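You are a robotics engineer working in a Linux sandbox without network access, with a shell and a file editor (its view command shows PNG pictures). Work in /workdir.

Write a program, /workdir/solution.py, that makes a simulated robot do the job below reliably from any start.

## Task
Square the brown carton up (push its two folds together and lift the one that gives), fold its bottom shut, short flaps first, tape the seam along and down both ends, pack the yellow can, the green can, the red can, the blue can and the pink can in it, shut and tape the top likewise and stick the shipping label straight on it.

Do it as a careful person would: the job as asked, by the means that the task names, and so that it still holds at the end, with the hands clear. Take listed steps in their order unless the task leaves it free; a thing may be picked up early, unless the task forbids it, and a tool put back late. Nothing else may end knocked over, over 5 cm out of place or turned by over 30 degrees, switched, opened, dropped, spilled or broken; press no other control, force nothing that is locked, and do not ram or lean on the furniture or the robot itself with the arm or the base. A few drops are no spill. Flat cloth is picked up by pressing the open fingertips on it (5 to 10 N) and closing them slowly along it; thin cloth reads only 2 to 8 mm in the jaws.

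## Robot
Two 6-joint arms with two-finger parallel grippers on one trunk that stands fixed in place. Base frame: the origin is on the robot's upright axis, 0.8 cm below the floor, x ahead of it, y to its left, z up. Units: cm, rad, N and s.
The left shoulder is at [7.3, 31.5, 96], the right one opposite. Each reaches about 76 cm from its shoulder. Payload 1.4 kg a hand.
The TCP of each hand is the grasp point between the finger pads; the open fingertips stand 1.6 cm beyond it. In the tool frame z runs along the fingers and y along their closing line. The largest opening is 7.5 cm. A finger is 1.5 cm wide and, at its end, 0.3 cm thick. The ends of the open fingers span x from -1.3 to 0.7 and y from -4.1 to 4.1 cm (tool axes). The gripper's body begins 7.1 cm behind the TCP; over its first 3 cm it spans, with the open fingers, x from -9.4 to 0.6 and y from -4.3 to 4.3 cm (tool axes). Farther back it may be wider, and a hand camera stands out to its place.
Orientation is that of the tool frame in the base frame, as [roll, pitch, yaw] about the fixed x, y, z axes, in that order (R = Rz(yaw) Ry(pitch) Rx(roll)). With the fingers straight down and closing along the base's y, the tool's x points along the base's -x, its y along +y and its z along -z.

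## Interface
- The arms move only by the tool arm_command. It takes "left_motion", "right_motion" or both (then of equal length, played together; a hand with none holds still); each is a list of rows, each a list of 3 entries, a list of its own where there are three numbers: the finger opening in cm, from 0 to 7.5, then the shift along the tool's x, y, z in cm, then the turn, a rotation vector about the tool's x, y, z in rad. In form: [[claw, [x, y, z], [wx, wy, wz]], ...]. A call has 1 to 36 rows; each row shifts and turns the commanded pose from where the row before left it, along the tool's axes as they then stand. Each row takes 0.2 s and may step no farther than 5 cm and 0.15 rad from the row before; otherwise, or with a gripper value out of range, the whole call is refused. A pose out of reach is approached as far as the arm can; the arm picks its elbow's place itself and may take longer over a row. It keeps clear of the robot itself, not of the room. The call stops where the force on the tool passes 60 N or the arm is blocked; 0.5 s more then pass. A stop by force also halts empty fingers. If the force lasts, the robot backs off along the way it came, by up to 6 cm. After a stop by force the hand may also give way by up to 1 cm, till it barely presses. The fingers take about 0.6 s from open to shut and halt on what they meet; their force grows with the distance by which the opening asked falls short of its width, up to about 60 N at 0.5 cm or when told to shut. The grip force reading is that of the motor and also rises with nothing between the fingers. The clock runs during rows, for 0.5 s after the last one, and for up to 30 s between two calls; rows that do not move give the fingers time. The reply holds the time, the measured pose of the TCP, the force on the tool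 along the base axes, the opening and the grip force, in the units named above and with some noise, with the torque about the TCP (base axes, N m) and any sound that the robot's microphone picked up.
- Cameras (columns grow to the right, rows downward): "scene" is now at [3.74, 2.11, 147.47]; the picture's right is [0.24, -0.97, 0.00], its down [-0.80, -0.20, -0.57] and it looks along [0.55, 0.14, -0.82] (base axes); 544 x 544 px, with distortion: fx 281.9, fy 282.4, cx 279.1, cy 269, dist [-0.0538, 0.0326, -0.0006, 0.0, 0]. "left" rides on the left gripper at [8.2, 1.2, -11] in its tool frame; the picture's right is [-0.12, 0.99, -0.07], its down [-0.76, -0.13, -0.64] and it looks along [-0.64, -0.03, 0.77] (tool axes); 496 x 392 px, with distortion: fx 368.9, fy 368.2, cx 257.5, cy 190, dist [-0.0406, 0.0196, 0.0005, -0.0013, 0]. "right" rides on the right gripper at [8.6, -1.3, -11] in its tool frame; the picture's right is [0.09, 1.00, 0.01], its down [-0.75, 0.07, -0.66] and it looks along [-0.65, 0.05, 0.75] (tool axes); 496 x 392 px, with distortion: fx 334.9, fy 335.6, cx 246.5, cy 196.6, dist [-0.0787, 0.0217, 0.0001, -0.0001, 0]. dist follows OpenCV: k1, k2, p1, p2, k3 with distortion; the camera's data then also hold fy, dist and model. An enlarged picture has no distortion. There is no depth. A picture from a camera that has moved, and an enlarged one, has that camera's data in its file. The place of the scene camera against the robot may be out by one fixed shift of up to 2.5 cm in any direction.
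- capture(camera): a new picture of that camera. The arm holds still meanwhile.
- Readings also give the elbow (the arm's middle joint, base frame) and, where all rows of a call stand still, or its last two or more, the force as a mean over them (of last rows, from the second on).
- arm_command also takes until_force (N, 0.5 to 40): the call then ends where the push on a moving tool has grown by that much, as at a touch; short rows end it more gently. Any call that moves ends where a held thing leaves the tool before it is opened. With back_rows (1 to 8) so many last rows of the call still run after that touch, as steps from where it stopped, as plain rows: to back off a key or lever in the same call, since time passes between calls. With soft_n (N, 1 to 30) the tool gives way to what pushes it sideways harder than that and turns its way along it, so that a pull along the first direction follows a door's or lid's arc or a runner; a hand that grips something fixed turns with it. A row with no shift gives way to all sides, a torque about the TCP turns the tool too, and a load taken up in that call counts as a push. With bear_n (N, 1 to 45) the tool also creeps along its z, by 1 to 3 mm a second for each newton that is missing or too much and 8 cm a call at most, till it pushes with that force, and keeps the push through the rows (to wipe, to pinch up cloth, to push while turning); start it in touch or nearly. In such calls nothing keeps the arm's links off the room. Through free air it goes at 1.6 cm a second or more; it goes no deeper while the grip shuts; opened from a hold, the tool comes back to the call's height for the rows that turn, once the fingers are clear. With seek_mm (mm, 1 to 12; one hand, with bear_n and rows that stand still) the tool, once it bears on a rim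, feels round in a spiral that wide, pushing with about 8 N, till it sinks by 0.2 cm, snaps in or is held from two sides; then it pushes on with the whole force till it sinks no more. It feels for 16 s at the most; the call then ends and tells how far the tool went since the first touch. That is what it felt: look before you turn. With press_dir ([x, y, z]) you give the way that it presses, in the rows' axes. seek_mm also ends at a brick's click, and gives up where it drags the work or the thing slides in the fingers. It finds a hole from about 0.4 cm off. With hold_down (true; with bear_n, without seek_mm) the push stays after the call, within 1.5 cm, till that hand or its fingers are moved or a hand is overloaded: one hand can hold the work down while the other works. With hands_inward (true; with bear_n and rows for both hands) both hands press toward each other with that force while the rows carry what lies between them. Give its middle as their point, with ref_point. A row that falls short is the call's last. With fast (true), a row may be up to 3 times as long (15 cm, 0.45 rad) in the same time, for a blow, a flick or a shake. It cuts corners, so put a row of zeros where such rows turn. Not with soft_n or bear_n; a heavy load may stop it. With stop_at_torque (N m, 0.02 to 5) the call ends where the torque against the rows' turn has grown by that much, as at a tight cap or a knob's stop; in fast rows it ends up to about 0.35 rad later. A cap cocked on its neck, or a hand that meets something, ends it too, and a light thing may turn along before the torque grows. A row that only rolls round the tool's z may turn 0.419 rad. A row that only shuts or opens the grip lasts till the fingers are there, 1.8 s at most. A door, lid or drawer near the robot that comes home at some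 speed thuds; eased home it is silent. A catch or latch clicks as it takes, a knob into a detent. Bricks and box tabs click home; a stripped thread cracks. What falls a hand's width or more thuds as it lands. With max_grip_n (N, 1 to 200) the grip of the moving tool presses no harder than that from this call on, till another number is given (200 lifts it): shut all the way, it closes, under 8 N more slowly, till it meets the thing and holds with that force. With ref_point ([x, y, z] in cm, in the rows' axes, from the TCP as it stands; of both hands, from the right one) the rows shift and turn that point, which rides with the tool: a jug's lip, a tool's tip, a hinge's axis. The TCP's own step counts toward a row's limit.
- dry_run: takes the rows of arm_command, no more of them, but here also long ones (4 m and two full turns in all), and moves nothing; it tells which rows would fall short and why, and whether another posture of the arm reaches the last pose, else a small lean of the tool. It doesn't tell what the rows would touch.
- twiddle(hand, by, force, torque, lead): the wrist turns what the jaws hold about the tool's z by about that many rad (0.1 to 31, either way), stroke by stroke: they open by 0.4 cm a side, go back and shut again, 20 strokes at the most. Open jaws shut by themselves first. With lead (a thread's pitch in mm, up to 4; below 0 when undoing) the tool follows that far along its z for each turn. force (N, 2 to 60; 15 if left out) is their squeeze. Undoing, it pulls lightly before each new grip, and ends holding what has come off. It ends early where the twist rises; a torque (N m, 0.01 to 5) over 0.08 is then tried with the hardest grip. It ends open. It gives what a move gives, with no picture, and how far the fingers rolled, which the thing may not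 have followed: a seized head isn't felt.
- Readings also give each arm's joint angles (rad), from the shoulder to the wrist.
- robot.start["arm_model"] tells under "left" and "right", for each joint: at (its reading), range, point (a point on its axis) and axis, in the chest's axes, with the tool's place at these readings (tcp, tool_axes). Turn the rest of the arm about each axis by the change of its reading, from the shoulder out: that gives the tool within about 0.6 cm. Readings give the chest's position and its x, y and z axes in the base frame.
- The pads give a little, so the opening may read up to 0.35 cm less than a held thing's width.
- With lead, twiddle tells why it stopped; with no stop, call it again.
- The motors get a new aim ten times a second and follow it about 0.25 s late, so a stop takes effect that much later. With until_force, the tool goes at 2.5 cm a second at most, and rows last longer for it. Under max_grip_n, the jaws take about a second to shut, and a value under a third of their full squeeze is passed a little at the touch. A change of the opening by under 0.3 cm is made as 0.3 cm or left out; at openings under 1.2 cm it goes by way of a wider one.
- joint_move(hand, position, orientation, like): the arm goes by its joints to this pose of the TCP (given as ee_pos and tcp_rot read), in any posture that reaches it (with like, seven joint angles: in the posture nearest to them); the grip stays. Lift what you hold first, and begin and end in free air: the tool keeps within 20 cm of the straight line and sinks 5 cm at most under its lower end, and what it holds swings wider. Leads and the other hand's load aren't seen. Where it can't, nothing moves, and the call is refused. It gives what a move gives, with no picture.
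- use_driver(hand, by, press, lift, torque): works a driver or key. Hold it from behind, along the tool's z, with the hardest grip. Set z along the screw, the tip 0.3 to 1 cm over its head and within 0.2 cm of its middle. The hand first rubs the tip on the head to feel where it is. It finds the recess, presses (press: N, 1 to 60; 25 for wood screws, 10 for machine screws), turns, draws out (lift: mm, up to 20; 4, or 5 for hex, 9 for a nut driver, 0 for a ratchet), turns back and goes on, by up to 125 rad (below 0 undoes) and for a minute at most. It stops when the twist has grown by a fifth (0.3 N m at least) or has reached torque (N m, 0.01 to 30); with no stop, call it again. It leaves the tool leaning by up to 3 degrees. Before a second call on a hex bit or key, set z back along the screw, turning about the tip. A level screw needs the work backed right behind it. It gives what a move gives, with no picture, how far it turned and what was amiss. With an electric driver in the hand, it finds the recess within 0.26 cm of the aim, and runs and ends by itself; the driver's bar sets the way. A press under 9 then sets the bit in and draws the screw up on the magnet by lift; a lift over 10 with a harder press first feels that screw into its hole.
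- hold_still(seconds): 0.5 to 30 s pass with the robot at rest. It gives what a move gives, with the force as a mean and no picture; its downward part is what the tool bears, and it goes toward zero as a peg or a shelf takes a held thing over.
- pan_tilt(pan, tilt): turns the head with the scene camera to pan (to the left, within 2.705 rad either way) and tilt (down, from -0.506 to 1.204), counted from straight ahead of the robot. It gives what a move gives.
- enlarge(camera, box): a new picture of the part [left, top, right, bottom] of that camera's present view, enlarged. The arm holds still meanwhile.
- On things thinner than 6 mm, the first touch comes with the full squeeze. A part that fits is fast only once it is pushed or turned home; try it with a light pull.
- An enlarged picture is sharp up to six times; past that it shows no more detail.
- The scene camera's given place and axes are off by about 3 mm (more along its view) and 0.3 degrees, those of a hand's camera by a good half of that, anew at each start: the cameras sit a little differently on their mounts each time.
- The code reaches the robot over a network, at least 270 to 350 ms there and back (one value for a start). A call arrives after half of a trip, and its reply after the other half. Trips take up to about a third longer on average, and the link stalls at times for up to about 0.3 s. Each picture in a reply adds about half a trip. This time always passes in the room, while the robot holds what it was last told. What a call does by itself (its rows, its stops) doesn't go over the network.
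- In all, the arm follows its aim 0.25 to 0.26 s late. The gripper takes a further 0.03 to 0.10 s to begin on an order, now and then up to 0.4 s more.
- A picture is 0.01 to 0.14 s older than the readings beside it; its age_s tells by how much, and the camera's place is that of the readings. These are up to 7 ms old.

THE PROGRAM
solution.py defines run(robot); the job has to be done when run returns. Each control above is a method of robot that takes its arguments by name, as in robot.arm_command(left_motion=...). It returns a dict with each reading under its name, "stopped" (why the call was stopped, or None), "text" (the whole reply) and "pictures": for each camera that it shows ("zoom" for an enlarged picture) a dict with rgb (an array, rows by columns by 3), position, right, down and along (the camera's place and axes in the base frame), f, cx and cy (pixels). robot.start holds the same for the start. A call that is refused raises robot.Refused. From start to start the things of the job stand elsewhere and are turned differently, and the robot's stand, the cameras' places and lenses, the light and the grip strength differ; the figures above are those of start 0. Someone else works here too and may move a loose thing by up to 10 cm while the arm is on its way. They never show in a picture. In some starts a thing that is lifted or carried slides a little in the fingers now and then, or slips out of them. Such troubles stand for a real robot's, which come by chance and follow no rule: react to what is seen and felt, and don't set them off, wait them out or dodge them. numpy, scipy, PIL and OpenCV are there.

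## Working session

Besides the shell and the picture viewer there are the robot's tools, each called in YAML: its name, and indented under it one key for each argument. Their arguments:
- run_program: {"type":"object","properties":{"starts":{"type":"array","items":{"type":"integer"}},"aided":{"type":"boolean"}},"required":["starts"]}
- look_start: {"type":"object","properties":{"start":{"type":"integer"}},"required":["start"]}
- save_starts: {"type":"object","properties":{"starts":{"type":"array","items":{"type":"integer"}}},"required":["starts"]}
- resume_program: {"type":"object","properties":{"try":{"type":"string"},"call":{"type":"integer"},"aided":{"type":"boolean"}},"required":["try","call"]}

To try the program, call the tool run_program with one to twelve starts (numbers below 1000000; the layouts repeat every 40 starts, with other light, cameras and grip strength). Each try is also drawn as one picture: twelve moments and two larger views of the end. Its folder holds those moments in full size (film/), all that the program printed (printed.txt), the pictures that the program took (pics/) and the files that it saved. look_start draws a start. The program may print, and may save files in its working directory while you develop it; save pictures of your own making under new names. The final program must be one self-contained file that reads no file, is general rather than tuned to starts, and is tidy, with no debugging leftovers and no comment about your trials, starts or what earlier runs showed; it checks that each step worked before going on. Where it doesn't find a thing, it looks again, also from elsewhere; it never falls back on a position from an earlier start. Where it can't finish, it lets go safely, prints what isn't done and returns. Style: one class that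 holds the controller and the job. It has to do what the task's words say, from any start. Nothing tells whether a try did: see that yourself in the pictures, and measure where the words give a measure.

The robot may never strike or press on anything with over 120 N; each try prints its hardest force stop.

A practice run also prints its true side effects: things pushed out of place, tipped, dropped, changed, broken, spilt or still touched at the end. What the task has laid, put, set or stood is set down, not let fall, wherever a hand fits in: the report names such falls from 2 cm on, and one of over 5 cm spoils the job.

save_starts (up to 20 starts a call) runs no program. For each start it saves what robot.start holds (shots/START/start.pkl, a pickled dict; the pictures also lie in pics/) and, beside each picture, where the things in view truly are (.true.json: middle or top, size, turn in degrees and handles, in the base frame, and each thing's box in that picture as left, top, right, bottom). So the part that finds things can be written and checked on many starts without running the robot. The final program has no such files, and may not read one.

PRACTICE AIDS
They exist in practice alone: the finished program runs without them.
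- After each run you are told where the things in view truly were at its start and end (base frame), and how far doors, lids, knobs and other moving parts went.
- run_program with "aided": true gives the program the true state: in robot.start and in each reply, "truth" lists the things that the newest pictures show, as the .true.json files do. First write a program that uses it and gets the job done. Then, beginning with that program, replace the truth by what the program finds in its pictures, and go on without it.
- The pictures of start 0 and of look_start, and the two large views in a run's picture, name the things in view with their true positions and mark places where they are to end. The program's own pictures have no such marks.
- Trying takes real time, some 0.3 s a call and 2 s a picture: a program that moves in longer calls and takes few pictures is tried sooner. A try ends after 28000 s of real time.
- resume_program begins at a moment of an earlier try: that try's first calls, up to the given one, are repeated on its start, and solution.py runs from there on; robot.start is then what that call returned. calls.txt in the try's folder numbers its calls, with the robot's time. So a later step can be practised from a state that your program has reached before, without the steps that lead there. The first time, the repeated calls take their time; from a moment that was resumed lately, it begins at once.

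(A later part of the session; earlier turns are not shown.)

```bash
cd /workdir && cat src/50_square.py src/55_fold.py
```

```text
    # ------------------------------------------------------------------ squaring up

    @staticmethod
    def at_fold(hand, x, z, force=NIL):
        """Fingers that point down and in at a fold of the flat carton; the upper right one keeps it from riding up."""
        axes, opening = frame(-SIDE[hand] * X - Z, -Y), 1.5 * (hand == 'right')
        return touch(vec(x, 0, z) + axes[:, 1] * opening / 2, axes, opening, force)

    def squaring_zone(self, pose):
        """Balls that cover the room needed to slide the flat carton to a pose, open it and work on it."""
        sheet = np.array([(x, y, 0.5) for x in np.linspace(-9, 24, 9) for y in np.linspace(-11.5, 11.5, 7)])
        sweep = np.vstack([p + sheet @ axes.T for p, axes in (between(self.carton, pose, t) for t in (0.35, 0.7, 1))])
        overhang = pose[0] + np.array([(-18, y, 9) for y in range(-12, 13, 4)]) @ pose[1].T
        arms = [self.balls_at(hand, placed(pose, self.at_fold(hand, x, 0.8))) for hand, x in zip(HANDS, (-12, 27))]
        return (np.vstack([sweep, overhang, self.bench + 16 * Z, arms[0][0], arms[1][0]]),
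                np.r_[[2.5] * (len(sweep) + len(overhang)), 18, arms[0][1], arms[1][1]])

    def squaring_place(self):
        """The place for the flat carton that is near the bench and has the fewest things in the way."""
        def cost(pose):
            gaps = self.gaps(self.squaring_zone(pose), 'table', 'carton')
            return (sum(4 * (gap < 1) if name in SLOTS else 5 * max(2 - gap, 0) ** 2 for name, gap in gaps.items())
                    + 100 * max(0.35 - self.margin('left', placed(pose, self.at_fold('left', -11, 0))), 0)
                    + norm(pose[0] - self.bench - 4 * Y) + 0.3 * abs(deg(yaw_of(pose)) + 90))

        return min(((self.bench + vec(x, y, 0), turn(2, rad(yaw))) for x in (-1, 1, 3, 5) for y in range(-2, 19, 2)
                    for yaw in (-105, -97, -90, -83, -75)), key=cost)

    def make_room(self):
        """Stands cans aside that are in the way, and slides the flat carton to where both hands get at its folds."""
        for _ in range(4):
            place = self.squaring_place()
            zone = self.squaring_zone(place)
            self.log('place', place[0], deg(yaw_of(place)), {k: round(float(v), 1) for k, v in self.gaps(zone, 'table', 'carton').items() if v < 2})  #DEV
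            for colour in sorted(SLOTS, key=lambda name: -self.cans[name][1]):
                if self.gaps(zone)[colour] < 1 or self.cans[colour][1] < 20 and self.cans[colour][0] < 60:
                    self.shift_can(colour, zone)
            self.slide_flat_carton(place)
            room = min(self.gaps(self.squaring_zone(self.carton), 'table', 'carton').values())
            self.log('room', room, apart(self.carton, place))  #DEV
            if apart(self.carton, place) < (3.5 if room > 0.2 else 1):
                return
        raise RuntimeError('the flat carton does not slide')

    def slide_flat_carton(self, place):
        def press(hand, height, force=0):
            point = vec(7.5 + 13 * SIDE[hand], np.clip(36 - start[0][0], -4.5, 7), height)
            to_base = (ARMS[hand][1] - start[0]) @ start[1] - point
            return touch(point, downward(np.arctan2(to_base[1], to_base[0]), 3), 0, -force * Z)

        start = self.carton
        self.approach(**{hand: lambda hand=hand: press(hand, 6) for hand in HANDS})
        self.move_both(self.carton, press, [(1,), (0.8, 7)])
        self.show('pressed')  #DEV
        self.move(**{hand: [placed(between(self.carton, place, t), press(hand, 0.8, 7)) for t in np.linspace(0, 1, 7)]
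                     for hand in HANDS})
        self.show('slid')  #DEV
        self.move(**{hand: changed(self.aim[hand], force=self.push(hand) * (X + Y) - 7 * Z) for hand in HANDS})
        self.show('pushed')  #DEV
        self.move_both(place, press, [(1,), (8,)])
        self.carton = place
        self.see_carton()

    def approach(self, **aims):
        """Takes the hands to aims in the carton's frame, and follows if the carton has been moved meanwhile."""
        for _ in range(4):
            before = self.carton
            for hand, aim in aims.items():
                self.travel(hand, aim(), self.carton)
            self.see_carton()
            if apart(self.carton, before) < 1.2:
                return
        raise RuntimeError('the carton does not stay in its place')

    def open_carton(self):
        """Pushes the folds together and lifts the one that gives till the carton is past square."""
        def brace(force):
            return self.at_fold('left', -10.3, 0.15, vec(force, 0, -3))

        def lift(angle, force):
            fold = 10.1 * X + turn(1, -rad(angle)) @ X * 15
            return self.at_fold('right', fold[0], level + fold[2], -force * unit(fold + 10.6 * X))

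        outside = {'left': -12, 'right': 28}
        self.approach(**{hand: lambda hand=hand: self.at_fold(hand, outside[hand], 8) for hand in HANDS})
        self.move(self.carton, **{hand: self.at_fold(hand, outside[hand], -0.5, -2 * Z) for hand in HANDS})
        self.expect('a hand does not get down to its fold', *HANDS)
        touched = [self.table - 0.5 + self.lag(hand)[2] for hand in HANDS]
        self.log('level', self.table, *touched)  #DEV
        self.set_table(np.mean(touched))
        level, start = touched[1] - self.table - 0.1, self.shear
        self.move(self.carton, 0.5, right=changed(lift(start, 0), 2.5 * X))
        level -= self.lag('right')[2]
        self.move(self.carton, 0.5, left=changed(brace(0), 0.1 * Z), right=lift(start, 0))
        self.show('seated')  #DEV
        squeeze = np.interp(start, (5, 18), (35, 20))
        rising = [(start, squeeze), (start + 4, squeeze), (start + 8, 0.8 * squeeze), (start + 17, 17)]
        self.move(self.carton, 0.4, left=[brace(force) for _, force in rising], right=[lift(*step) for step in rising])
        self.show('lifted')  #DEV
        self.shear = start + 15
        self.see_carton()
        if self.shear < 14:
            self.shear = start
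            self.move(self.carton, 0.5, left=brace(12), right=lift(start, 12))
            raise RuntimeError('the fold does not give')
        easing = [(angle, np.interp(angle, (30, 50, 70), (11, 7, 5))) for angle in np.linspace(30, 104, 8)]
        self.move(self.carton, 1, left=[brace(force * np.cos(rad(angle) / 2.5)) for angle, force in easing],
                  right=[lift(*step) for step in easing], dwell=2)
        self.show('104'); self.snap('104', self.carton[0] + 7 * Z, 25)  #DEV
        self.carton = (self.carton[0] + self.carton[1][:, 0] * max(self.carton[0][1] - 5, 0), self.carton[1])
        self.move(self.carton, 1, left=changed(brace(0), 0.4 * Z, force=4 * X), right=lift(100, 5))
        self.move(self.carton, 1, left=brace(0), right=[lift(angle, force) for angle, force in ((90, 2), (75, 1), (60, 0))])
        self.move(self.carton, left=[self.at_fold('left', -12, 1.5), self.at_fold('left', -14, 8)],
                  right=[changed(lift(60, 0), vec(3, 0, 1.5)), changed(lift(60, 0), vec(6, 0, 6))])
        self.shear = 55
        self.see_carton()
        if self.shear < 40:
            raise RuntimeError('the carton does not stay open')

    def stand_carton_up(self):
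        """Takes the lying tube by its upper bottom flap and tips it onto its top flaps."""
        def pinch(tipped, pitch, lift, opening=0):
            fingers = turn(0, -rad(pitch)) @ Z
            hinge = vec(WIDTH * np.cos(rad(self.shear)), -HEIGHT - FLAP, WIDTH * np.sin(rad(self.shear)))
            return (vec(0, foot, lift) + turn(0, -rad(tipped)) @ hinge - 5.5 * fingers, frame(fingers, X), opening, NIL)

        foot = HEIGHT / 2 + FLAP
        self.park('left')
        self.approach(right=lambda: changed(pinch(0, 120, 0.5, 4), -5.5 * Y))
        self.move(self.carton, 2, right=[changed(pinch(0, 120, -0.8, 4), -4.5 * Y), pinch(0, 120, -2.3, 4)])
        self.move(self.carton, 0.5, right=pinch(0, 115, 0.3), dwell=1)
        if self.opening('right') < 0.12:
            raise RuntimeError('the fingers missed the flap')
        axes = turn(2, rad(-45 - self.shear / 2))
        goal = (self.bench - axes @ vec(WIDTH / 2 * np.cos(rad(self.shear)), foot + WIDTH / 2 * np.sin(rad(self.shear)), 0), axes)
        self.move(step=2, right=[placed(between(self.carton, goal, t), pinch(tipped, pitch, 1.5))
                                 for tipped, pitch, t in ((20, 118, 0.2), (38, 135, 0.6), (60, 160, 1))])
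        self.move(goal, 1, right=[pinch(60, 160, 0), pinch(75, 160, 0), pinch(90, 158, 0)])
        self.grip(5, 'right')
        self.nudge('right', -6 * self.aim['right'][1][:, 2])
        self.stance, self.carton = 'bottom up', (self.bench + (HEIGHT + FLAP) * Z, axes)
        self.see_carton()

    def true_carton_up(self):
        """Shears the standing tube by its short flaps until it springs back to square."""
        def pinch(hand, shear, height, opening):
            half = turn(2, rad(shear - 90) / 2)
            return half.T @ X * SIDE[hand] * LENGTH / 2 + (6 + height) * Z, half @ frame(0.5 * Y - Z, -Y), opening, NIL

        beyond = 53
        for slack in (4.5, 7, 9):
            self.approach(**{hand: lambda hand=hand: placed((NIL, turn(2, rad(self.shear - 90) / 2)), pinch(hand, self.shear, 5, 5))
                             for hand in HANDS[::-1]})
            self.move_both((self.carton[0], self.carton[1] @ turn(2, rad(self.shear - 90) / 2)), pinch, [(self.shear, 4, 5), (self.shear, 0, 5)])
            self.grip(0, *HANDS)
            if min(map(self.opening, HANDS)) < 0.12:
                raise RuntimeError('the fingers missed a flap')
            way = np.sign(90 - self.shear)
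            self.carton, self.shear = (self.bench + vec(-2, 0, HEIGHT + FLAP), turn(2, -np.pi / 2)), 90
            self.move_both(self.carton, pinch, [(90, 1, 0), (90 + way * beyond / 2, 1, 0), (90 + way * beyond, 1, 0)], spin=0.08, dwell=2)
            self.snap('sheared', self.carton[0])  #DEV
            self.move_both(self.carton, pinch, [(90 + way * beyond / 2, 1, 0), (90, 1, 0), (90, 0, 0)], spin=0.08)
            self.grip(4, *HANDS)
            self.move_both(self.carton, pinch, [(90, 5, 4)])
            self.see_carton()
            if abs(self.shear - 91) < slack:
                return
            beyond = 57 if np.sign(90 - self.shear) == way else 30
        raise RuntimeError('the carton does not stay square')

    # ------------------------------------------------------------------ folding

    def splay_long_flaps(self, rock=0):
        """Bends both a little outward, so that the short flaps pass between them.

        For want of reach, the empty carton may be rocked toward the robot meanwhile.
        """
        def pinch(hand, height, opening, angle=0):
            out, ahead = -SIDE[hand] * Y, np.sign((self.carton[0] - ARMS[hand][1]) @ self.carton[1][:, 0]) * X
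            place, lean = (2, 0.4) if hand == 'left' and not rock else (-6, 1.1)
            flap = out * WIDTH / 2 + out[1] * X * rock * angle / 160, rotation(np.cross(Z, out) * rad(angle))
            return placed(flap, (height * Z + place * ahead, frame(lean * ahead - Z, -ahead), opening, NIL))

        self.approach(**{hand: lambda hand=hand: pinch(hand, 10.5, 4.5) for hand in HANDS[::-1]})
        self.move_both(self.carton, pinch, [(9.5, 4.5), (6, 4.5)])
        self.grip(0, *HANDS)
        (p, axes), edge = self.carton, vec(0, -WIDTH / 2, -HEIGHT - FLAP)
        rocked = axes @ turn(0, rad(rock))
        self.move_both((p + (axes - rocked) @ edge, rocked), pinch, [(6, 0, 14)], spin=0.06, dwell=1)
        self.snap('splayed', p)  #DEV
        self.move_both(self.carton, pinch, [(6, 0, 3)], spin=0.06)
        self.grip(3, *HANDS)
        self.move_both(self.carton, pinch, [(10.5, 3, 1)])
        self.flaps[2:] = -3

    def fold_bottom_short_flaps(self):
        """Folds both at once, and then so far into the carton that they spring back to level."""
        def fork(hand, angle, radius=LEVER, force=0):
            return on_flap(SIDE[hand] * X, 0.3 * Y, angle, radius, force, np.interp(angle, (60, 80), (4, 0)))

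        def poke(hand, angle, radius=3.6, force=0):
            return on_flap(SIDE[hand] * X, 0.3 * Y, angle, radius, force, 0, np.interp(angle, (90, 140), (8, 3.5)), -2 * Y)

        self.approach(**{hand: lambda hand=hand: fork(hand, -12, 9.5) for hand in HANDS})
        self.move_both(self.carton, fork, [(-12, 9), (-12,), (-5,)] + [(a, LEVER, min(a / 3, 3.5)) for a in range(0, 101, 5)], step=0.6)
        self.expect('a short flap does not fold', *HANDS)
        self.move_both(self.carton, lambda hand, a: on_flap(SIDE[hand] * X, 0.3 * Y, a, LEVER), [(85,), (65,), (45,)])
        self.move_both(self.carton, poke, [(45,)])
        self.flaps[:2] = 65
        self.see_carton()
        for deepest in (150, 165, 170):
            angles = np.linspace(55, deepest, 10)
            self.move_both(self.carton, poke, [(a, 3.6, np.interp(a, (60, 120), (0, 4))) for a in angles], step=1, dwell=2)
            self.expect('a short flap does not go down', *HANDS)
            self.move_both(self.carton, poke, [(a,) for a in angles[::-2]] + [(45, 4), (8, 9)])
            self.flaps[:2] = 95
            if self.see_carton()[:2].min() > 92 and deepest > 150:
                break

    def turn_carton(self, goal):
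        """Leads the carton by a long flap to a pose."""
        def reach(grasp):
            return self.margin(grasp[0], *[placed(pose, changed(grasp[1], 5 * Z)) for pose in poses])

        if apart(self.carton, goal) < 2.5:
            return
        poses = [between(self.carton, goal, t) for t in np.linspace(0, 1, 7)]
        hand, pinch = max(((hand, (vec(x, y * WIDTH / 2, 6), frame(lean * X - Z, camera * X), 5, NIL))
                           for hand, x, y, lean, camera in product(HANDS, (-5, 5), (-1, 1), (-0.5, 0.5), (-1, 1))), key=reach)
        self.park(OTHER[hand])
        self.approach(**{hand: lambda: changed(pinch, 5 * Z)})
        self.move(self.carton, **{hand: [changed(pinch, 4 * Z), pinch]})
        self.grip(0, hand)
        self.move(**{hand: [placed(pose, changed(pinch, opening=0)) for pose in poses]})
        self.grip(5, hand)
        self.nudge(hand, 5 * Z)
        self.carton = goal
        self.see_carton()

    @staticmethod
    def long_fork(hand, angle, radius=LEVER, force=0, give=0, opening=None):
        """The aim for folding the long flap on the hand's own side."""
        opening = np.interp(angle, (60, 80), (3.5, 0)) if opening is None else opening
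        tilt, lean = (np.interp(angle, (0, 45), (18, 26)), 0.25) if hand == 'left' else (28, 0.2)
        out = -SIDE[hand] * Y
        return on_flap(out, lean * X, angle, radius, force, opening, tilt, -give * np.cos(rad(angle)) * out)

    def fold_bottom_long_flaps(self):
        """Creases one after the other, while the other hand keeps the carton from sliding."""
        fork = self.long_fork
        stroke = [(a, np.interp(a, (80, 95), (5, 8))) for a in (15, 30, 45, 60, 70, 80, 90, 95)]
        self.approach(**{hand: lambda hand=hand: fork(hand, 0, 9.5, give=-1.5) for hand in HANDS})
        self.move(self.carton, right=[fork('right', 0, give=-1.2), fork('right', 0)],
                  left=[fork('left', 0, 3.5, give=-0.8), fork('left', 0, 3.5)])
        self.move(self.carton, 0.8, right=[fork('right', a, LEVER, f, 0.7) for a, f in stroke],
                  left=[fork('left', 0, 3.5, f * max(np.cos(rad(a)), 0)) for a, f in stroke], dwell=1)
        self.expect('the right long flap does not fold', 'right')
        self.move(self.carton, 2, right=[fork('right', a, opening=0) for a in (75, 60, 45, 30)] + [fork('right', 20, 3.2, opening=0)],
                  left=[fork('left', 0, 3.5, give=-1), fork('left', 0, give=-1.2)])
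        self.flaps[2] = 48
        self.see_carton()
        self.move(self.carton, 0.8, left=fork('left', 0),
                  right=[fork('right', a, 3.2, f, opening=0) for a, f in ((45, 2), (60, 6), (75, 9), (92, 14))])
        anchor = fork('right', 92, 3.2, 14)
        self.move(self.carton, 0.8, left=[fork('left', a, LEVER, f, 1) for a, f in stroke],
                  right=[changed(anchor, force=anchor[3] + f * max(np.cos(rad(a)), 0) * Y) for a, f in stroke], dwell=1)
        self.expect('the left long flap does not fold', 'left')
        self.move(self.carton, 2, left=[fork('left', a, opening=0) for a in (75, 60, 45, 30)] + [fork('left', 20, 9, opening=0)],
                  right=[fork('right', a, 3.2, opening=0) for a in (75, 60, 45, 30)] + [fork('right', 0, 9, opening=0)])
        self.flaps[3] = 48
        if self.see_carton()[2:].min() < 30:
            raise RuntimeError('the long flaps are not creased')

    def turn_carton_over(self):
        """Lifts it between a left fingertip, as the pivot, and the open right fingers, which roll it round."""
        def pivot(height, gap=0, force=0):
            way = turn(1, -rad(np.interp(height, (12, 29), (20, 60)))) @ -Z
            return touch(vec(0, wall + gap, height), frame(0.4 * way - Y, -X - way[0] * Z), 0, -force * Y)

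        def roller(height, roll, tilt, gap=0, force=0):
            axes = turn(0, -rad(tilt)) @ turn(1, rad(roll + 12)) @ frame(Y, X)
            return touch(vec(0, -wall - gap - 2.6 * np.sin(rad(tilt)), height), axes, 5, force * Y)

        wall, start, top, end, squeeze = (WIDTH + BOARD) / 2, 11.4, 29, 7.6, 10
        down = (-(HEIGHT + FLAP) * Z, EYE)
        self.approach(left=lambda: placed(down, pivot(start + 2, 4)), right=lambda: placed(down, roller(start + 2, 22, 18, 4)))
        foot, goal = (self.carton[0] + down[0], self.carton[1]), (self.bench, turn(2, rad(-16)))
        self.move(foot, 0.7, left=[pivot(start, 2), pivot(start), pivot(start, 0, squeeze)],
                  right=[roller(start, 10, 18, 2), roller(start, 0, 18), roller(start, 0, 18, 0, squeeze)], dwell=1)
        self.show('squeezed')  #DEV
        self.move(left=[placed(foot, pivot(20, 0, squeeze)), placed(goal, pivot(top, 0, squeeze))],
                  right=[placed(foot, roller(20, 0, 13, 0, squeeze)), placed(goal, roller(top, 0, 0, 0, squeeze))])
        self.show('lifted'); self.snap('lifted', goal[0] + 29 * Z)  #DEV
        self.move(goal, right=[roller(top, roll, 0, 0, squeeze) for roll in range(30, 181, 30)])
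        self.show('rolled'); self.snap('rolled', goal[0] + 29 * Z)  #DEV
        for height in (18, end + 1):
            self.move(goal, left=pivot(height, 0, squeeze), right=roller(height, 180, 20, 0, squeeze))
            self.show('lowered'); self.snap('lowered', goal[0] + height * Z)  #DEV
        self.move(goal, 0.5, left=[pivot(end - 0.3, 0, squeeze), pivot(end - 0.3)],
                  right=[roller(end - 0.3, 180, 20, 0, squeeze), roller(end - 0.3, 180, 20)])
        self.move(goal, left=[pivot(end, 2), pivot(end + 6, 4)], right=[roller(end, 180, 20, 2), roller(end + 6, 180, 20, 4)])
        self.stance, self.flaps = 'upright', np.zeros(4)
        self.carton, self.shear = (goal[0] + (HEIGHT + BOARD) * Z, goal[1]), 180 - self.shear
        self.see_carton()

    def fold_top_short_flaps(self):
        """Folds one after the other onto the cans, and leaves one left fingertip on each, since they spring back."""
        def near(angle, radius=5.4, force=0, give=0):
            return on_flap(-X, 0.3 * Y, angle, radius, force, np.interp(angle, (65, 85), (4.5, 0)), 40,
                           vec(give * np.cos(rad(angle)), -0.5, 0))

        def far(angle, radius=5.3, force=0, give=0):
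            return on_flap(X, -0.3 * Y, angle, radius, force, 4, min(angle / 5, 12) - radius,
                           vec(-give * np.cos(rad(angle)), 0.5, 0))

        def bridge(angle, force=0):
            return on_flap(X, -0.3 * Y, angle, 6.9, force, 7.5, 0, 4.2 * Y)

        down = 90 + 8 * (self.carton[0][2] - 0.5 - self.cans['pink'][2])
        stroke = [(a, np.interp(a, (35, 60), (6, 4))) for a in (10, 20, 30, 45, 60, 75, 90, down)]
        self.approach(left=lambda: far(0, 9.5, give=-2), right=lambda: near(0, 9.5, give=-2))
        self.move(self.carton, right=[near(0, give=-1.3), near(0)], left=[far(0, 3, give=-1.3), far(0, 3)])
        self.move(self.carton, 0.6, right=[near(a, np.interp(a, (65, 90), (5.4, 5)), f, 0.5) for a, f in stroke] + [near(down, 5, 15)],
                  left=[far(0, 3, f * max(np.cos(rad(a)), 0)) for a, f in stroke])
        self.expect('the near short flap does not fold', 'right')
        self.move(self.carton, left=[far(0, 3, give=-1.3), far(0, give=-1.5)])
        self.flaps[0] = down
        self.see_carton()
        hold, along = self.aim['right'], self.carton[1][:, 0]
        self.move(self.carton, left=far(0))
        self.move(step=0.6, left=[placed(self.carton, far(a, 5.3, f, 0.7)) for a, f in stroke],
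                  right=[changed(hold, force=hold[3] + f * max(np.cos(rad(a)), 0) * along) for a, f in stroke])
        self.expect('the far short flap does not fold', 'left')
        self.move(self.carton, left=[far(a) for a in (80, 65, 50, 35)] + [bridge(35)])
        self.flaps[1] = 55
        self.see_carton()
        self.move(self.carton, 0.6, left=[bridge(a) for a in np.linspace(40, down, 6)] + [bridge(down, 18)])
        self.expect('the short flaps do not go down', 'left')
        self.move(self.carton, right=[changed(near(down, 5), way) for way in (NIL, vec(-4, -1, 2), vec(-7, -2, 10))])
        self.flaps[:2] = down
        self.see_carton()

    def fold_top_long_flaps(self):
        """The right hand folds its flap and keeps it down, so that the left one is free to crease the other."""
        def right(angle, radius=5.5, force=0, give=0):
            return on_flap(-Y, 0.1 * X, angle, radius, force, np.interp(angle, (60, 80), (3.2, 0)),
                           np.interp(angle, (70, 90), (45, 38)), 8 * X + give * np.cos(rad(angle)) * Y)

        def left(*arguments, **options):
            return placed((5.5 * X, EYE), self.long_fork('left', *arguments, **options))

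        angles = (15, 30, 40, 50, 60, 70, 80, 90)
        self.travel('right', right(0, 9, give=-2.5), self.carton)
        self.move(self.carton, right=[right(0, give=-1.2), right(0)])
        hold, across = self.aim['left'], self.carton[1][:, 1]
        self.move(step=0.8, right=[placed(self.carton, right(a, np.interp(a, (60, 90), (5.5, 5)), 6, 0.7)) for a in angles],
                  left=[changed(hold, force=hold[3] - 5 * np.cos(rad(a)) * across) for a in angles])
        self.expect('the right long flap does not fold', 'right')
        self.move(left=[changed(hold), changed(hold, 10 * Z + across)])
        anchor = on_flap(-Y, 0.2 * X, 91, 5, 14, 0, 28, 8 * X)
        self.move(self.carton, right=anchor)
        self.flaps[:3] = 90
        self.travel('left', left(0, 9.5, give=-1.5), self.carton)
        self.see_carton()
        hold = self.aim['right']
        self.move(self.carton, left=[left(0, give=-1.2), left(0)])
        self.move(step=0.8, left=[placed(self.carton, left(a, LEVER, 5, 1)) for a in angles], dwell=1,
                  right=[changed(hold, force=hold[3] + 5 * np.cos(rad(a)) * across) for a in angles])
        self.expect('the left long flap does not fold', 'left')
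        self.move(self.carton, 2, left=[left(95, LEVER, 8)] + [left(a, opening=0) for a in (75, 60, 45, 30)] + [left(20, 10, opening=0)])
        self.flaps[3] = 48
        self.see_carton()

    def slide_shut_carton(self, goal):
        """Both hands lead the carton to a pose as they press on its top; then the right one lets go."""
        p, axes = self.carton
        holds = {hand: placed((-p @ axes, axes.T), changed(self.aim[hand], force=-12 * Z)) for hand in HANDS}
        self.move(**{hand: [placed(between(self.carton, goal, t), holds[hand]) for t in (0, 0.5, 1)] for hand in HANDS},
                  step=0.8)
        self.move(goal, right=[changed(holds['right']), changed(holds['right'], vec(4, -6, 3))])
        self.move(goal, left=changed(holds['left'], force=-24 * Z))
        self.carton = goal

    def turn_shut_carton(self, goal):
        def press(hand, height, force=0):
            return touch(vec(0, -5.5 * SIDE[hand], height + 0.2), self.long_fork(hand, 90)[1], 0, -force * Z)

        self.approach(**{hand: lambda hand=hand: press(hand, 5) for hand in HANDS})
        self.move_both(self.carton, press, [(0,), (0, 12)])
        self.slide_shut_carton(goal)
        self.move(goal, left=[press('left', 0), press('left', 7)])
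        self.park('left')
        self.see_carton()
```

```bash
cd /workdir && cat src/30_eyes.py src/shapes.py src/40_cans.py
```

```text
    # ------------------------------------------------------------------ finding things

    def shades(self, picture):
        """The picture against the table's colour, and its hue, saturation and brightness."""
        white = self.white
        if picture['camera'] != 'scene':
            pixels = picture['rgb'][:240:4, ::4].reshape(-1, 3)
            pale = pixels.min(1) > 0.7 * np.maximum(pixels.max(1), np.percentile(pixels, 60))
            white = np.median(pixels[pale] if pale.any() else pixels, axis=0)
        shade = cv2.GaussianBlur(np.float32(picture['rgb'] / (white + 1)), (0, 0), 1)
        tints = cv2.cvtColor(shade, cv2.COLOR_RGB2HSV)
        tints[..., 0] = (tints[..., 0] + 90) % 360 - 90
        return shade, tints

    def unhidden(self, picture, boxes):
        """1 where the picture shows neither the arms nor any of the boxes, else 0; at half the picture's size."""
        mask = np.float32(drawn(picture, [(corners(box), None) for box in boxes]) == 0)
        for hand in HANDS:
            load = [self.held[hand]['balls']] if self.held[hand] and picture['camera'] != hand else []
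            balls = np.vstack([hand_balls(self.opening(hand)), *load])
            points, radii = arm_balls(self.arm[hand], self.joints(hand)[None], balls)
            for point, radius in zip(points[0], radii):
                depth = (point - picture['position']) @ picture['axes'][:, 2]
                if depth > max(2 * radius, 0.6 * norm(point - picture['position'])):
                    cv2.circle(mask, np.int32(project(picture, point) / 2),
                               int(picture['focus'][0] * radius / depth / 2), 0, -1)
        return mask

    def match(self, picture, shape, guesses, reach, steps, hiding=()):
        """Fits the numbers of shape(numbers, eye) to a picture by looks and edges, within reach of one of the guesses.

        What the picture does not tell stays as guessed. Also gives the share of the shape that it bears out.
        """
        def total(values, mask):
            return cv2.mean(values, mask)[0] * cv2.countNonZero(mask)

        def regions(x):
            parts = shape(x, picture['position'])
            canvas = drawn(picture, parts)
            tables = [np.uint8([0] + [part[1] == look for part in parts] + [0] * (255 - len(parts))) for look in signs]
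            return canvas, [(sign, cv2.LUT(canvas, table)) for sign, table in zip(signs.values(), tables)]

        def score(x):
            canvas, areas = regions(x)
            edges = (total(slopes[0], cv2.absdiff(canvas[1:], canvas[:-1]))
                     + total(slopes[1], cv2.absdiff(canvas[:, 1:], canvas[:, :-1])))
            return sum(total(*area) for area in areas) / density ** 2 + 0.4 * edges / density

        def best_near(guess, *spread):
            return max(around(guess, *spread), key=lambda x: score(x) - norm(x[:2] - guess[:2]))

        (shade, tints), clear = (image[::2, ::2] for image in self.shades(picture)), self.unhidden(picture, hiding)
        signs = {look: likeness(tints, look) * clear for look in {part[1] for part in shape(guesses[0], NIL)} if look}
        slopes = [np.minimum(4 * norm(np.diff(np.log(shade + 0.2), axis=k), axis=2), 1) for k in (0, 1)]
        slopes = [(s - np.median(s)) * clear[:len(s), :s.shape[1]] for s in slopes]
        slopes = [cv2.GaussianBlur(s, (0, 0), 0.8) + cv2.GaussianBlur(s, (0, 0), 4) for s in slopes]
        density = picture['focus'][0] / norm(guesses[0][:3] - picture['position']) / 2
        start = max((best_near(best_near(guess, reach, 2.5), 2, 0.5) for guess in guesses), key=score)
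        steps = steps[steps.any(1)]
        best = start + climb(lambda amounts: score(start + amounts @ steps) - abs(amounts).sum(), len(steps)) @ steps
        areas = regions(best)[1]
        self.last_match = picture, regions(best)[0], clear, score(best)  #DEV
        return best, (sum(total(np.maximum(sign, 0), mask) for sign, mask in areas)
                      / (1 + sum(total(np.maximum(abs(sign), 0.2), mask) for sign, mask in areas)))

    def views(self):
        """Pictures of the table: from the head with the free hands out of the way, then from their cameras."""
        free = [hand for hand in HANDS if not self.held[hand] and not self.aim[hand][3].any()]
        self.park(*free)
        yield self.picture()
        for hand in free:
            for swing in (-0.5, 0.1, 0.7):
                self.travel(hand, (*forward(self.arm[hand], vec(swing, 0.4, 1, 1.45, 1.57, 0)), 7.5, NIL))
                yield self.picture(hand)
            self.park(hand)

    def spots(self, picture, look, height, size):
        """Places at a height where patches of a look and of about a radius show against the table, the best first."""
        signs = picture | {'rgb': np.maximum(likeness(self.shades(picture)[1], look), 0)}
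        view = plan_view(signs, vec(55, 0, self.table), EYE, (50, 85), 2)
        view *= cv2.fillConvexPoly(0 * view, np.int32(2 * (self.table_outline - vec(5, -85))), 1)
        view = cv2.GaussianBlur(view, (0, 0), size) - cv2.GaussianBlur(view, (0, 0), 3 * size)
        peaks = np.argwhere((view == cv2.dilate(view, np.ones((15, 15)))) & (view > 0.02))
        return [on_level(picture, project(picture, vec(5 + column / 2, row / 2 - 85, self.table)), height)
                for row, column in sorted(peaks, key=lambda peak: -view[tuple(peak)])]

    def spill(self, picture, parts, look):
        """How much of the rim round a shape has a look."""
        inside = np.uint8(drawn(picture, parts) > 0)
        rim = cv2.dilate(inside, np.ones((25, 25))) - inside
        return cv2.mean(np.maximum(likeness(self.shades(picture)[1][::2, ::2], look), 0), rim)[0]

    def locate(self, name, look, shape, guess, steps, camera, turns=(0,)):
        """The numbers (place, yaw, more) of a thing's shape.

        It is looked for with a camera, if one is named, round the guess; then all over the table, turned in all ways.
        """
        def extent(x):
            points = np.vstack([part[0] for part in shape(x, NIL)])
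            return points.mean(0), norm(points - points.mean(0), axis=1).max()

        def fitted(picture, guesses, reach):
            """What is nearer is left out, and so is the gun, whose colours are those of the carton and of a can."""
            far = norm(guesses[0][:3] - picture['position'])
            hiding = [box for key, box in others.items() if key in GUN_PARTS or norm(box[0] - picture['position']) < far]
            return self.match(picture, shape, guesses, reach, steps, hiding)

        def found_at(spot, view):
            picture = self.picture(at=spot, half=size + 5) if view['camera'] == 'scene' else view
            turned = [np.r_[guess[:3], guess[3] + rad(angle), guess[4:]] for angle in turns]
            x, borne_out = fitted(picture, [np.r_[x[:3] + spot - extent(x)[0], x[3:]] for x in turned], 7.5)
            self.seen(name, x, borne_out); self.log('spill', self.spill(picture, shape(x, picture['position']), look))  #DEV
            return x, borne_out - self.spill(picture, shape(x, picture['position']), look)

        others = {key: box for key, box in self.obstacles.items() if key.split()[0] not in name.split() + ['table']}
        middle, size = extent(guess)
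        if camera:
            numbers, share = fitted(self.picture(camera, middle if camera == 'scene' else None, size + 4), [guess], 10)
            self.seen(name, numbers, share)  #DEV
            if share > 0.45:
                return numbers
        self.log('SEARCH', name)  #DEV
        for view in self.views():
            spots = [spot for spot in self.spots(view, look, middle[2], size)
                     if all(box_gap(vec(*spot[:2], box[0][2]), box) > 0 for box in others.values())]
            finds = [found_at(spot, view) for spot in spots[:3]]
            numbers, share = max(finds, key=lambda find: find[1], default=(guess, 0))
            if share > 0.35:
                return numbers
        raise RuntimeError(f'the {name} is not to be seen')

    def see_carton(self, camera='scene', any_height=False):
        """Finds the carton's pose and shear, and gives the angles that its flaps seem to have."""
        def shape(x, eye):
            p, axes = pose_of(x)
            if not lying:
                return carton_shape((p, axes), p[2] - self.table, x[4], x[5:], eye, bool(self.packed))
            rim = turn(1, -rad(x[4])) @ X * WIDTH / 2 + vec(0, -HEIGHT / 2, BOARD / 2)
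            return carton_shape((p + axes @ rim, axes @ turn(0, np.pi / 2)), HEIGHT + FLAP, x[4], x[5:], eye)

        lying, loose = self.stance == 'lying', self.stance != 'upright' and not self.flaps.any()
        steps = np.diag([1, 1, 0, 0.06, (5 if loose else 1) * (self.shear > 5)] + [0 if lying else 8] * 4)
        steps[2, :3] = 2 * any_height * unit(self.carton[0] + 7.5 * self.carton[1][:, 0] - self.overview['position'])
        guess = np.r_[self.carton[0], yaw_of(self.carton), self.shear, self.flaps]
        numbers = self.locate('carton', 'card', shape, guess, steps, camera, range(-75, 90, 15))
        self.carton, self.shear = pose_of(numbers), numbers[4]
        self.obstacles['carton'] = box_round(shape(np.r_[numbers[:5], self.flaps], NIL), self.carton[1])
        return numbers[5:]

    def see_can(self, colour, camera, any_size=False):
        """Finds an upright can, and gives its radius and the height of its top."""
        def shape(x, eye):
            return can_shape(x[:3], Z, x[4], x[2] - self.table, colour, eye)

        top, steps = self.cans.get(colour, (self.table + 9) * Z), np.diag([2, 2, 0, 0, 0.7 * any_size])
        steps[2, :3] = 3 * any_size * unit(top - self.overview['position'])
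        numbers = self.locate(f'{colour} can', colour, shape, np.r_[top, 0, self.can_radius], steps, camera)
        self.note_can(colour, numbers[:3])
        return numbers[4], numbers[2]

    def see_gun(self, camera):
        self.gun = p, axes = pose_of(self.locate(
            'tape gun', 'tape', lambda x, eye: gun_shape(pose_of(x)), np.r_[self.gun[0], yaw_of(self.gun)],
            np.diag([1, 1, 0, 0.1]), camera, range(0, 360, 15)))
        self.obstacles |= {part: (p + axes @ middle, axes, half) for part, (middle, half) in GUN_PARTS.items()}

    def see_label(self, camera='scene'):
        self.label = pose_of(self.locate(
            'label on its feeder', 'black', lambda x, eye: label_shape(pose_of(x)),
            np.r_[self.label[0], yaw_of(self.label)], np.diag([1, 1, 0, 0.15]), camera, range(0, 360, 15)))
        self.obstacles['feeder'] = box_round(label_shape(self.label), self.label[1])

    def label_at(self, pose):
        """The label's pose if it lies flat near the given one, else None."""
        numbers, share = self.match(self.picture(at=pose[0], half=14), lambda x, eye: label_shape(pose_of(x))[1:],
                                    [np.r_[pose[0], yaw_of(pose)]], 0, np.diag([1, 1, 0, 0.15]))
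        self.seen('label', numbers, share)  #DEV
        return pose_of(numbers) if share > 0.6 else None

    def find_table_outline(self):
        """The hull of the plain, table-coloured parts of the overview."""
        view = plan_view(self.overview, vec(55, 0, self.table), EYE, (40, 85), 2).astype(np.float32)
        shade = np.log((cv2.GaussianBlur(view, (0, 0), 1) + 10) / (self.white + 10))
        change = cv2.morphologyEx(shade, cv2.MORPH_GRADIENT, np.ones((3, 3))).max(2)
        plain = opened((change < 0.1) & (np.ptp(shade, axis=2) < 0.12) & (shade.mean(2) > -0.45), 5)
        parts = [pixels / 2 + vec(15, -85) for pixels in blobs(plain)]
        parts = [part for part in parts if (abs(part - vec(52, 0)) < vec(14, 40)).all(1).sum() > 20]
        self.table_outline = cv2.convexHull(np.vstack(parts).astype(np.float32))

    def inside_table(self, point):
        return cv2.pointPolygonTest(self.table_outline, (float(point[0]), float(point[1])), True)

    def set_table(self, height):
        """Notes the table's height, with all that stands on it; the place of work keeps off its edge."""
        rise, self.table = (height - self.table) * Z, height
        self.carton, self.gun, self.label = ((p + rise, axes) for p, axes in (self.carton, self.gun, self.label))
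        self.cans = {colour: top + rise for colour, top in self.cans.items()}
        self.obstacles['table'] = (vec(60, 0, height - 5), EYE, vec(45, 90, 5))
        self.find_table_outline()
        self.bench = vec(41 + np.clip(11 - self.inside_table((41, 3)), 0, 2.5), 0, height)

    def survey(self):
        """Finds all the things. The flat carton's size in the picture tells the table's height."""
        self.set_table(USUAL_TABLE)
        self.see_carton(None)
        self.see_carton(any_height=True)
        p, axes = self.carton
        self.carton = (vec(*p[:2], self.table), axes)
        self.set_table(p[2] + 0.4)
        self.see_carton()
        self.see_gun(None)
        self.see_label(None)
        for colour in SLOTS:
            self.see_can(colour, None)
        self.can_radius, height = np.median([self.see_can(colour, 'scene', True) for colour in SLOTS], axis=0) + 0.1
        for colour, top in self.cans.items():
            self.note_can(colour, on_level(self.overview, project(self.overview, top), height))


def corners(box):
    return box[0] + np.array(list(product((-1, 1), repeat=3))) * box[2] @ box[1].T


def drum(*rings):
    """Points on rings (radius, height) about the z axis."""
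    return np.vstack([turn(2, np.arange(24) * np.pi / 12) @ vec(radius, 0, height) for radius, height in rings])


def laid(pose, parts):
    """A shape put at a pose. A shape lists convex parts as (points, look); later ones hide earlier ones."""
    return [(pose[0] + points @ pose[1].T, look) for points, look in parts]


def box_round(shape, axes):
    points = np.vstack([part[0] for part in shape]) @ axes
    return axes @ (points.min(0) + points.max(0)) / 2, axes, np.ptp(points, axis=0) / 2


def drawn(picture, shape):
    """The number of the part that each pixel shows, or 0; at half the picture's size."""
    canvas = np.zeros(picture['rgb'][::2, ::2].shape[:2], np.uint8)
    for number, (points, _) in enumerate(shape, 1):
        points = points[unit(points - picture['position']) @ picture['axes'][:, 2] > 0.4]
        if len(points):
            cv2.fillConvexPoly(canvas, cv2.convexHull(np.int32(8 * project(picture, points))), number, shift=4)
    return canvas


def carton_shape(pose, depth, shear, flaps, eye, filled=False):
    """The walls below the rim and the flaps (at -x, +x, -y and +y) above it, as seen from a point."""
    across = turn(2, rad(shear)) @ X
    floor = corners((NIL, np.c_[X, across, Z], vec(LENGTH, WIDTH, 0) / 2))
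    sides = [(0.5, floor - 2 * Z, 'any') if filled else (-1, floor - depth * Z, 'card')]
    for k, (way, angle) in enumerate(zip((-1, 1, -1, 1), rad(flaps))):
        hinge, half = (X * LENGTH / 2, across * WIDTH / 2) if k < 2 else (across * WIDTH / 2, -X * LENGTH / 2)
        out = way * unit(np.cross(half, Z))
        for rank, bend, reach in ((0, 0, -depth), (2 - k // 2, angle, FLAP)):
            along, normal = np.cos(bend) * Z - np.sin(bend) * out, np.cos(bend) * out + np.sin(bend) * Z
            middle = way * hinge + along * reach / 2 - (rank == 2) * BOARD * Z
            facing = normal @ ((eye - pose[0]) @ pose[1] - middle) > 0
            sides.append((3 + (rank + 1) % 3 if facing else rank,
                          corners((middle, np.c_[half, along, normal], vec(1, reach / 2, BOARD / 2))), 'card'))
    return laid(pose, [side[1:] for side in sorted(sides, key=lambda side: side[0])])


def can_shape(top, axis, radius, height, colour, eye):
    rings = CAN_RINGS * vec(radius, -height)
    parts = [(drum(*rings[k:k + 2]), colour if k % 2 else None) for k in range(len(rings) - 1)]
    return laid((top, frame(axis, X + 0.1 * Z)), parts[::1 if axis @ (eye - top) > -height / 2 else -1])


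def gun_shape(pose):
    roll, roller = drum((5.35, -2.4), (5.35, 2.4)), drum((1.2, -2.4), (1.2, 2.4))
    run = np.array([(x, y, z) for x, y in ((8, 3.6), (13.1, -5.6)) for z in (-2.4, 2.4)])
    middle, half = GUN_PARTS['gun handle']
    return laid(pose, [(GUN_ROLLER + roller, None), (run, 'tape'), (GUN_ROLLER + roller[24:], 'black'),
                       (GUN_ROLL + roll, 'tape'), (corners((middle, EYE, half)), 'red'),
                       (GUN_ROLL + roll[24:], 'tape'), (GUN_ROLL + drum((3.7, 2.4)), 'red')])


def label_shape(pose):
    """The feeder and the label."""
    return laid(pose, [(corners((FEEDER_MIDDLE, EYE, FEEDER / 2)), 'black'), (corners((NIL, EYE, LABEL / 2)), 'white')])


def likeness(tints, look):
    """From -1 to 1, how much each pixel has a look; a dark one tells little of a colour."""
    least, most = LOOKS[look]
    margin = np.clip((np.minimum(tints - least, most - tints) / (4, 0.07, 0.12)).min(2), -1, 1)
    return np.float32(margin if look == 'black' else margin * np.clip(tints[..., 2] / 0.4, 0, 1) ** 2)


def around(guess, reach, step):
    """The guess, and copies of it with its first two numbers spread over a disc."""
    line = np.arange(-reach, reach + 0.1, step)
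    return [guess] + [np.r_[guess[:2] + shift, guess[2:]] for shift in product(line, line) if norm(shift) <= reach]


def climb(score, count):
    """Pattern search from zero for the numbers with the highest score."""
    x = np.zeros(count)
    best = score(x)
    for scale in (0.4, 1, 0.5, 0.25, 0.12, 0.06, 0.03):
        for _ in range(12):
            start = x
            for k in range(count + 1):
                way = scale * np.eye(count)[k] if k < count else x - start
                for trial in (x + way, x - way):
                    if (value := score(trial)) > best:
                        best, x = value, trial
                        break
            if x is start:
                break
    return x

    # ------------------------------------------------------------------ cans

    def note_can(self, colour, top):
        half = vec(self.can_radius, self.can_radius, (top[2] - self.table) / 2)
        self.cans[colour], self.obstacles[colour] = top, (top - half[2] * Z, EYE, half)

    @staticmethod
    def at_can(top, heading, tilt, opening=7.5):
        """The aim with the finger pads just below the shoulder of an upright can."""
        axes = downward(heading, tilt)
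        return top - (2.1 + tilt / 50) * Z - axes[:, 2], axes, opening, NIL

    def can_grasp(self, hand, colour, top, tilts, lift=12):
        """The best tilt and aim for a can with its top at a point, or None."""
        choice = []
        for tilt in tilts:
            for heading in rad(np.arange(0, 360, 10)):
                aim = self.at_can(top, heading, tilt)
                margin = self.margin(hand, aim, changed(aim, lift * Z))
                if margin > 0.1:
                    gap = min(self.gaps(self.balls_at(hand, aim), colour).values())
                    choice += [(min(gap, 1.5) + 3 * min(margin, 0.5) - abs(tilt - 15) / 40, tilt, aim)] * int(gap > -0.3)
        return max(choice, key=lambda entry: entry[0])[1:] if choice else None

    def take_can(self, hand, colour, tilt):
        """Grips a can and gives the aim in which it was gripped."""
        for _ in range(4):
            top = self.cans[colour]
            grasp = self.can_grasp(hand, colour, top, [tilt]) or self.can_grasp(hand, colour, top, [tilt], 0)
            if grasp is None:
                raise RuntimeError(f'the {colour} can is out of reach')
            self.travel(hand, changed(grasp[1], grasp[1][1] @ vec(3, 0, -6) + 1.5 * Z))
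            self.see_can(colour, hand)
            if norm(self.cans[colour] - top) < 1.5 and norm(self.tip(hand) - top) < 10:
                aim = changed(grasp[1], self.cans[colour] - top)
                self.move(**{hand: [changed(aim, 4.5 * Z), aim]})
                self.grip(0, hand)
                self.show('gripped', [hand])  #DEV
                if abs(self.opening(hand) - 2 * self.can_radius) < 0.8:
                    axis = (np.linspace(self.cans[colour], vec(*self.cans[colour][:2], self.table), 5) - aim[0]) @ aim[1]
                    self.held[hand] = {'name': f'{colour} can', 'from': aim, 'tip': axis[4], 'top': axis[0], 'weight': 2,
                                       'middle': axis[2], 'balls': np.c_[axis[1:4], [self.can_radius + 0.4] * 3]}
                    del self.obstacles[colour]
                    return aim
                self.grip(7.5, hand)
                self.nudge(hand, 7 * Z)
        raise RuntimeError(f'the {colour} can could not be gripped')

    def set_can_down(self, hand, colour, aim, opening):
        self.move(step=0.8, **{hand: [changed(aim, 1.2 * Z, 0), changed(aim, -0.1 * Z, 0, -2 * Z)]})
        self.note_can(colour, aim[0] + aim[1] @ self.held[hand]['top'])
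        self.held[hand] = None
        self.move(dwell=3, **{hand: changed(aim, opening=opening)})

    def shift_can(self, colour, zone=None):
        """Stands a can on a free spot outside a zone of balls, where it can be gripped for packing."""
        top = self.cans[colour]
        spots = np.array([(x, y, top[2]) for x in range(22, 64, 2) for y in range(22, 70, 2)])
        spots = spots[[self.inside_table(spot) > 6 for spot in spots]]
        boxes = [box for name, box in self.obstacles.items() if name not in (colour, 'table')]
        ways = np.linspace(top, spots, 25) * vec(1, 1, 0) + (self.table + 2.5) * Z
        room = np.min([box_gap(ways, box) for box in boxes], axis=0) - self.can_radius
        free = room.min(0) > np.minimum(room[0], 1) - 0.1
        cost = (norm(spots - top, axis=1) + 25 * ~free + 10 * np.maximum(4.5 - room[-1], 0)
                + 2 * np.maximum(norm((spots - ARMS['left'][1])[:, :2], axis=1) - 44, 0))
        allowed = room[-1] > 2
        if zone:
            for depth in (0, 4, 8):
                allowed &= (norm(spots[:, None] - depth * Z - zone[0], axis=-1) - zone[1]).min(1) > self.can_radius + 2.5
        for hand, for_good in product(HANDS, (True, False)):
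            tilts = [tilt for tilt in (0, 15, 30, 45, 55, 63) if self.can_grasp(hand, colour, top, [tilt], 3)]
            for i in sorted(np.flatnonzero(allowed), key=cost.__getitem__):
                grasp = self.can_grasp(hand, colour, top, [tilt for tilt in tilts if self.can_grasp(hand, colour, spots[i], [tilt], 3)], 3)
                if grasp and (self.can_grasp('left', colour, spots[i], [SLOTS[colour][3]]) if for_good else zone):
                    return self.carry_can(hand, colour, grasp[0], spots[i], free[i])
        raise RuntimeError(f'there is no free spot for the {colour} can')

    def carry_can(self, hand, colour, tilt, spot, way_free):
        """Takes a can to a spot, just above the table where the way is free."""
        top = self.cans[colour]
        start, end = self.take_can(hand, colour, tilt), self.can_grasp(hand, colour, spot, [tilt], 3)[1]
        postures = np.linspace(*(inverse(self.arm[hand], *aim[:2])[0] for aim in (start, end)), 9)
        way = [(start[0] + (end[0] - start[0]) * k / 8 + 1.8 * Z, downward(yaw_of(forward(self.arm[hand], q)), tilt), 0, NIL)
               for k, q in enumerate(postures)]
        if way_free and norm(self.cans[colour] - top) < 1 and self.margin(hand, *way) > 0.05 \
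                and min(self.gaps(self.balls_at(hand, start, *way)).values()) > -0.3:
            self.move(step=2.5, **{hand: way})
        else:
            self.nudge(hand, 11 * Z)
            self.travel(hand, changed(end, 11 * Z, 0))
        self.set_can_down(hand, colour, end, 7.5)
        self.nudge(hand, 7 * Z)
        if hand == 'right':
            self.park(hand)

    def pack_can(self, colour):
        def over_slot(rise, opening=0):
            """High up, the arm does not reach with its fingers straight down, so that the can goes in aslant."""
            high = np.interp(rise, (10, 20), (0, 1))
            top = vec(x, y, 2 * BOARD - HEIGHT + self.can_radius * np.sin(rad(lean))) + turn(0, -rad(lean)) @ Z * height
            slant = turn(1, -high * rad(max(20 - tilt, 0))) @ turn(0, -rad(lean))
            return placed((top * vec(1 - high / 2, 1 - high, 1) + rise * Z, slant),
                          self.at_can(NIL, rad(heading), tilt, opening))

        x, y, heading, tilt, lean = SLOTS[colour]
        if self.can_grasp('left', colour, self.cans[colour], [tilt]) is None:
            self.shift_can(colour)
        self.take_can('left', colour, tilt)
        height, loose = self.cans[colour][2] - self.table, self.opening('left') + 0.9
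        self.nudge('left', 11 * Z, 2.5)
        self.approach(left=lambda: over_slot(20.5))
        self.picture('left')  #DEV
        self.move(self.carton, left=[over_slot(rise) for rise in (20, 10)], step=2)
        self.move(self.carton, left=over_slot(2), step=1)
        self.snap('in', self.carton[0]); self.show('in', ['left'])  #DEV
        self.set_can_down('left', colour, placed(self.carton, over_slot(0)), loose)
        del self.obstacles[colour]
        self.show('set', ['left'])  #DEV
        self.move(self.carton, left=[over_slot(rise, loose) for rise in (1, 2, 3, 10, 15)], step=2)
        self.packed.append(colour)
```

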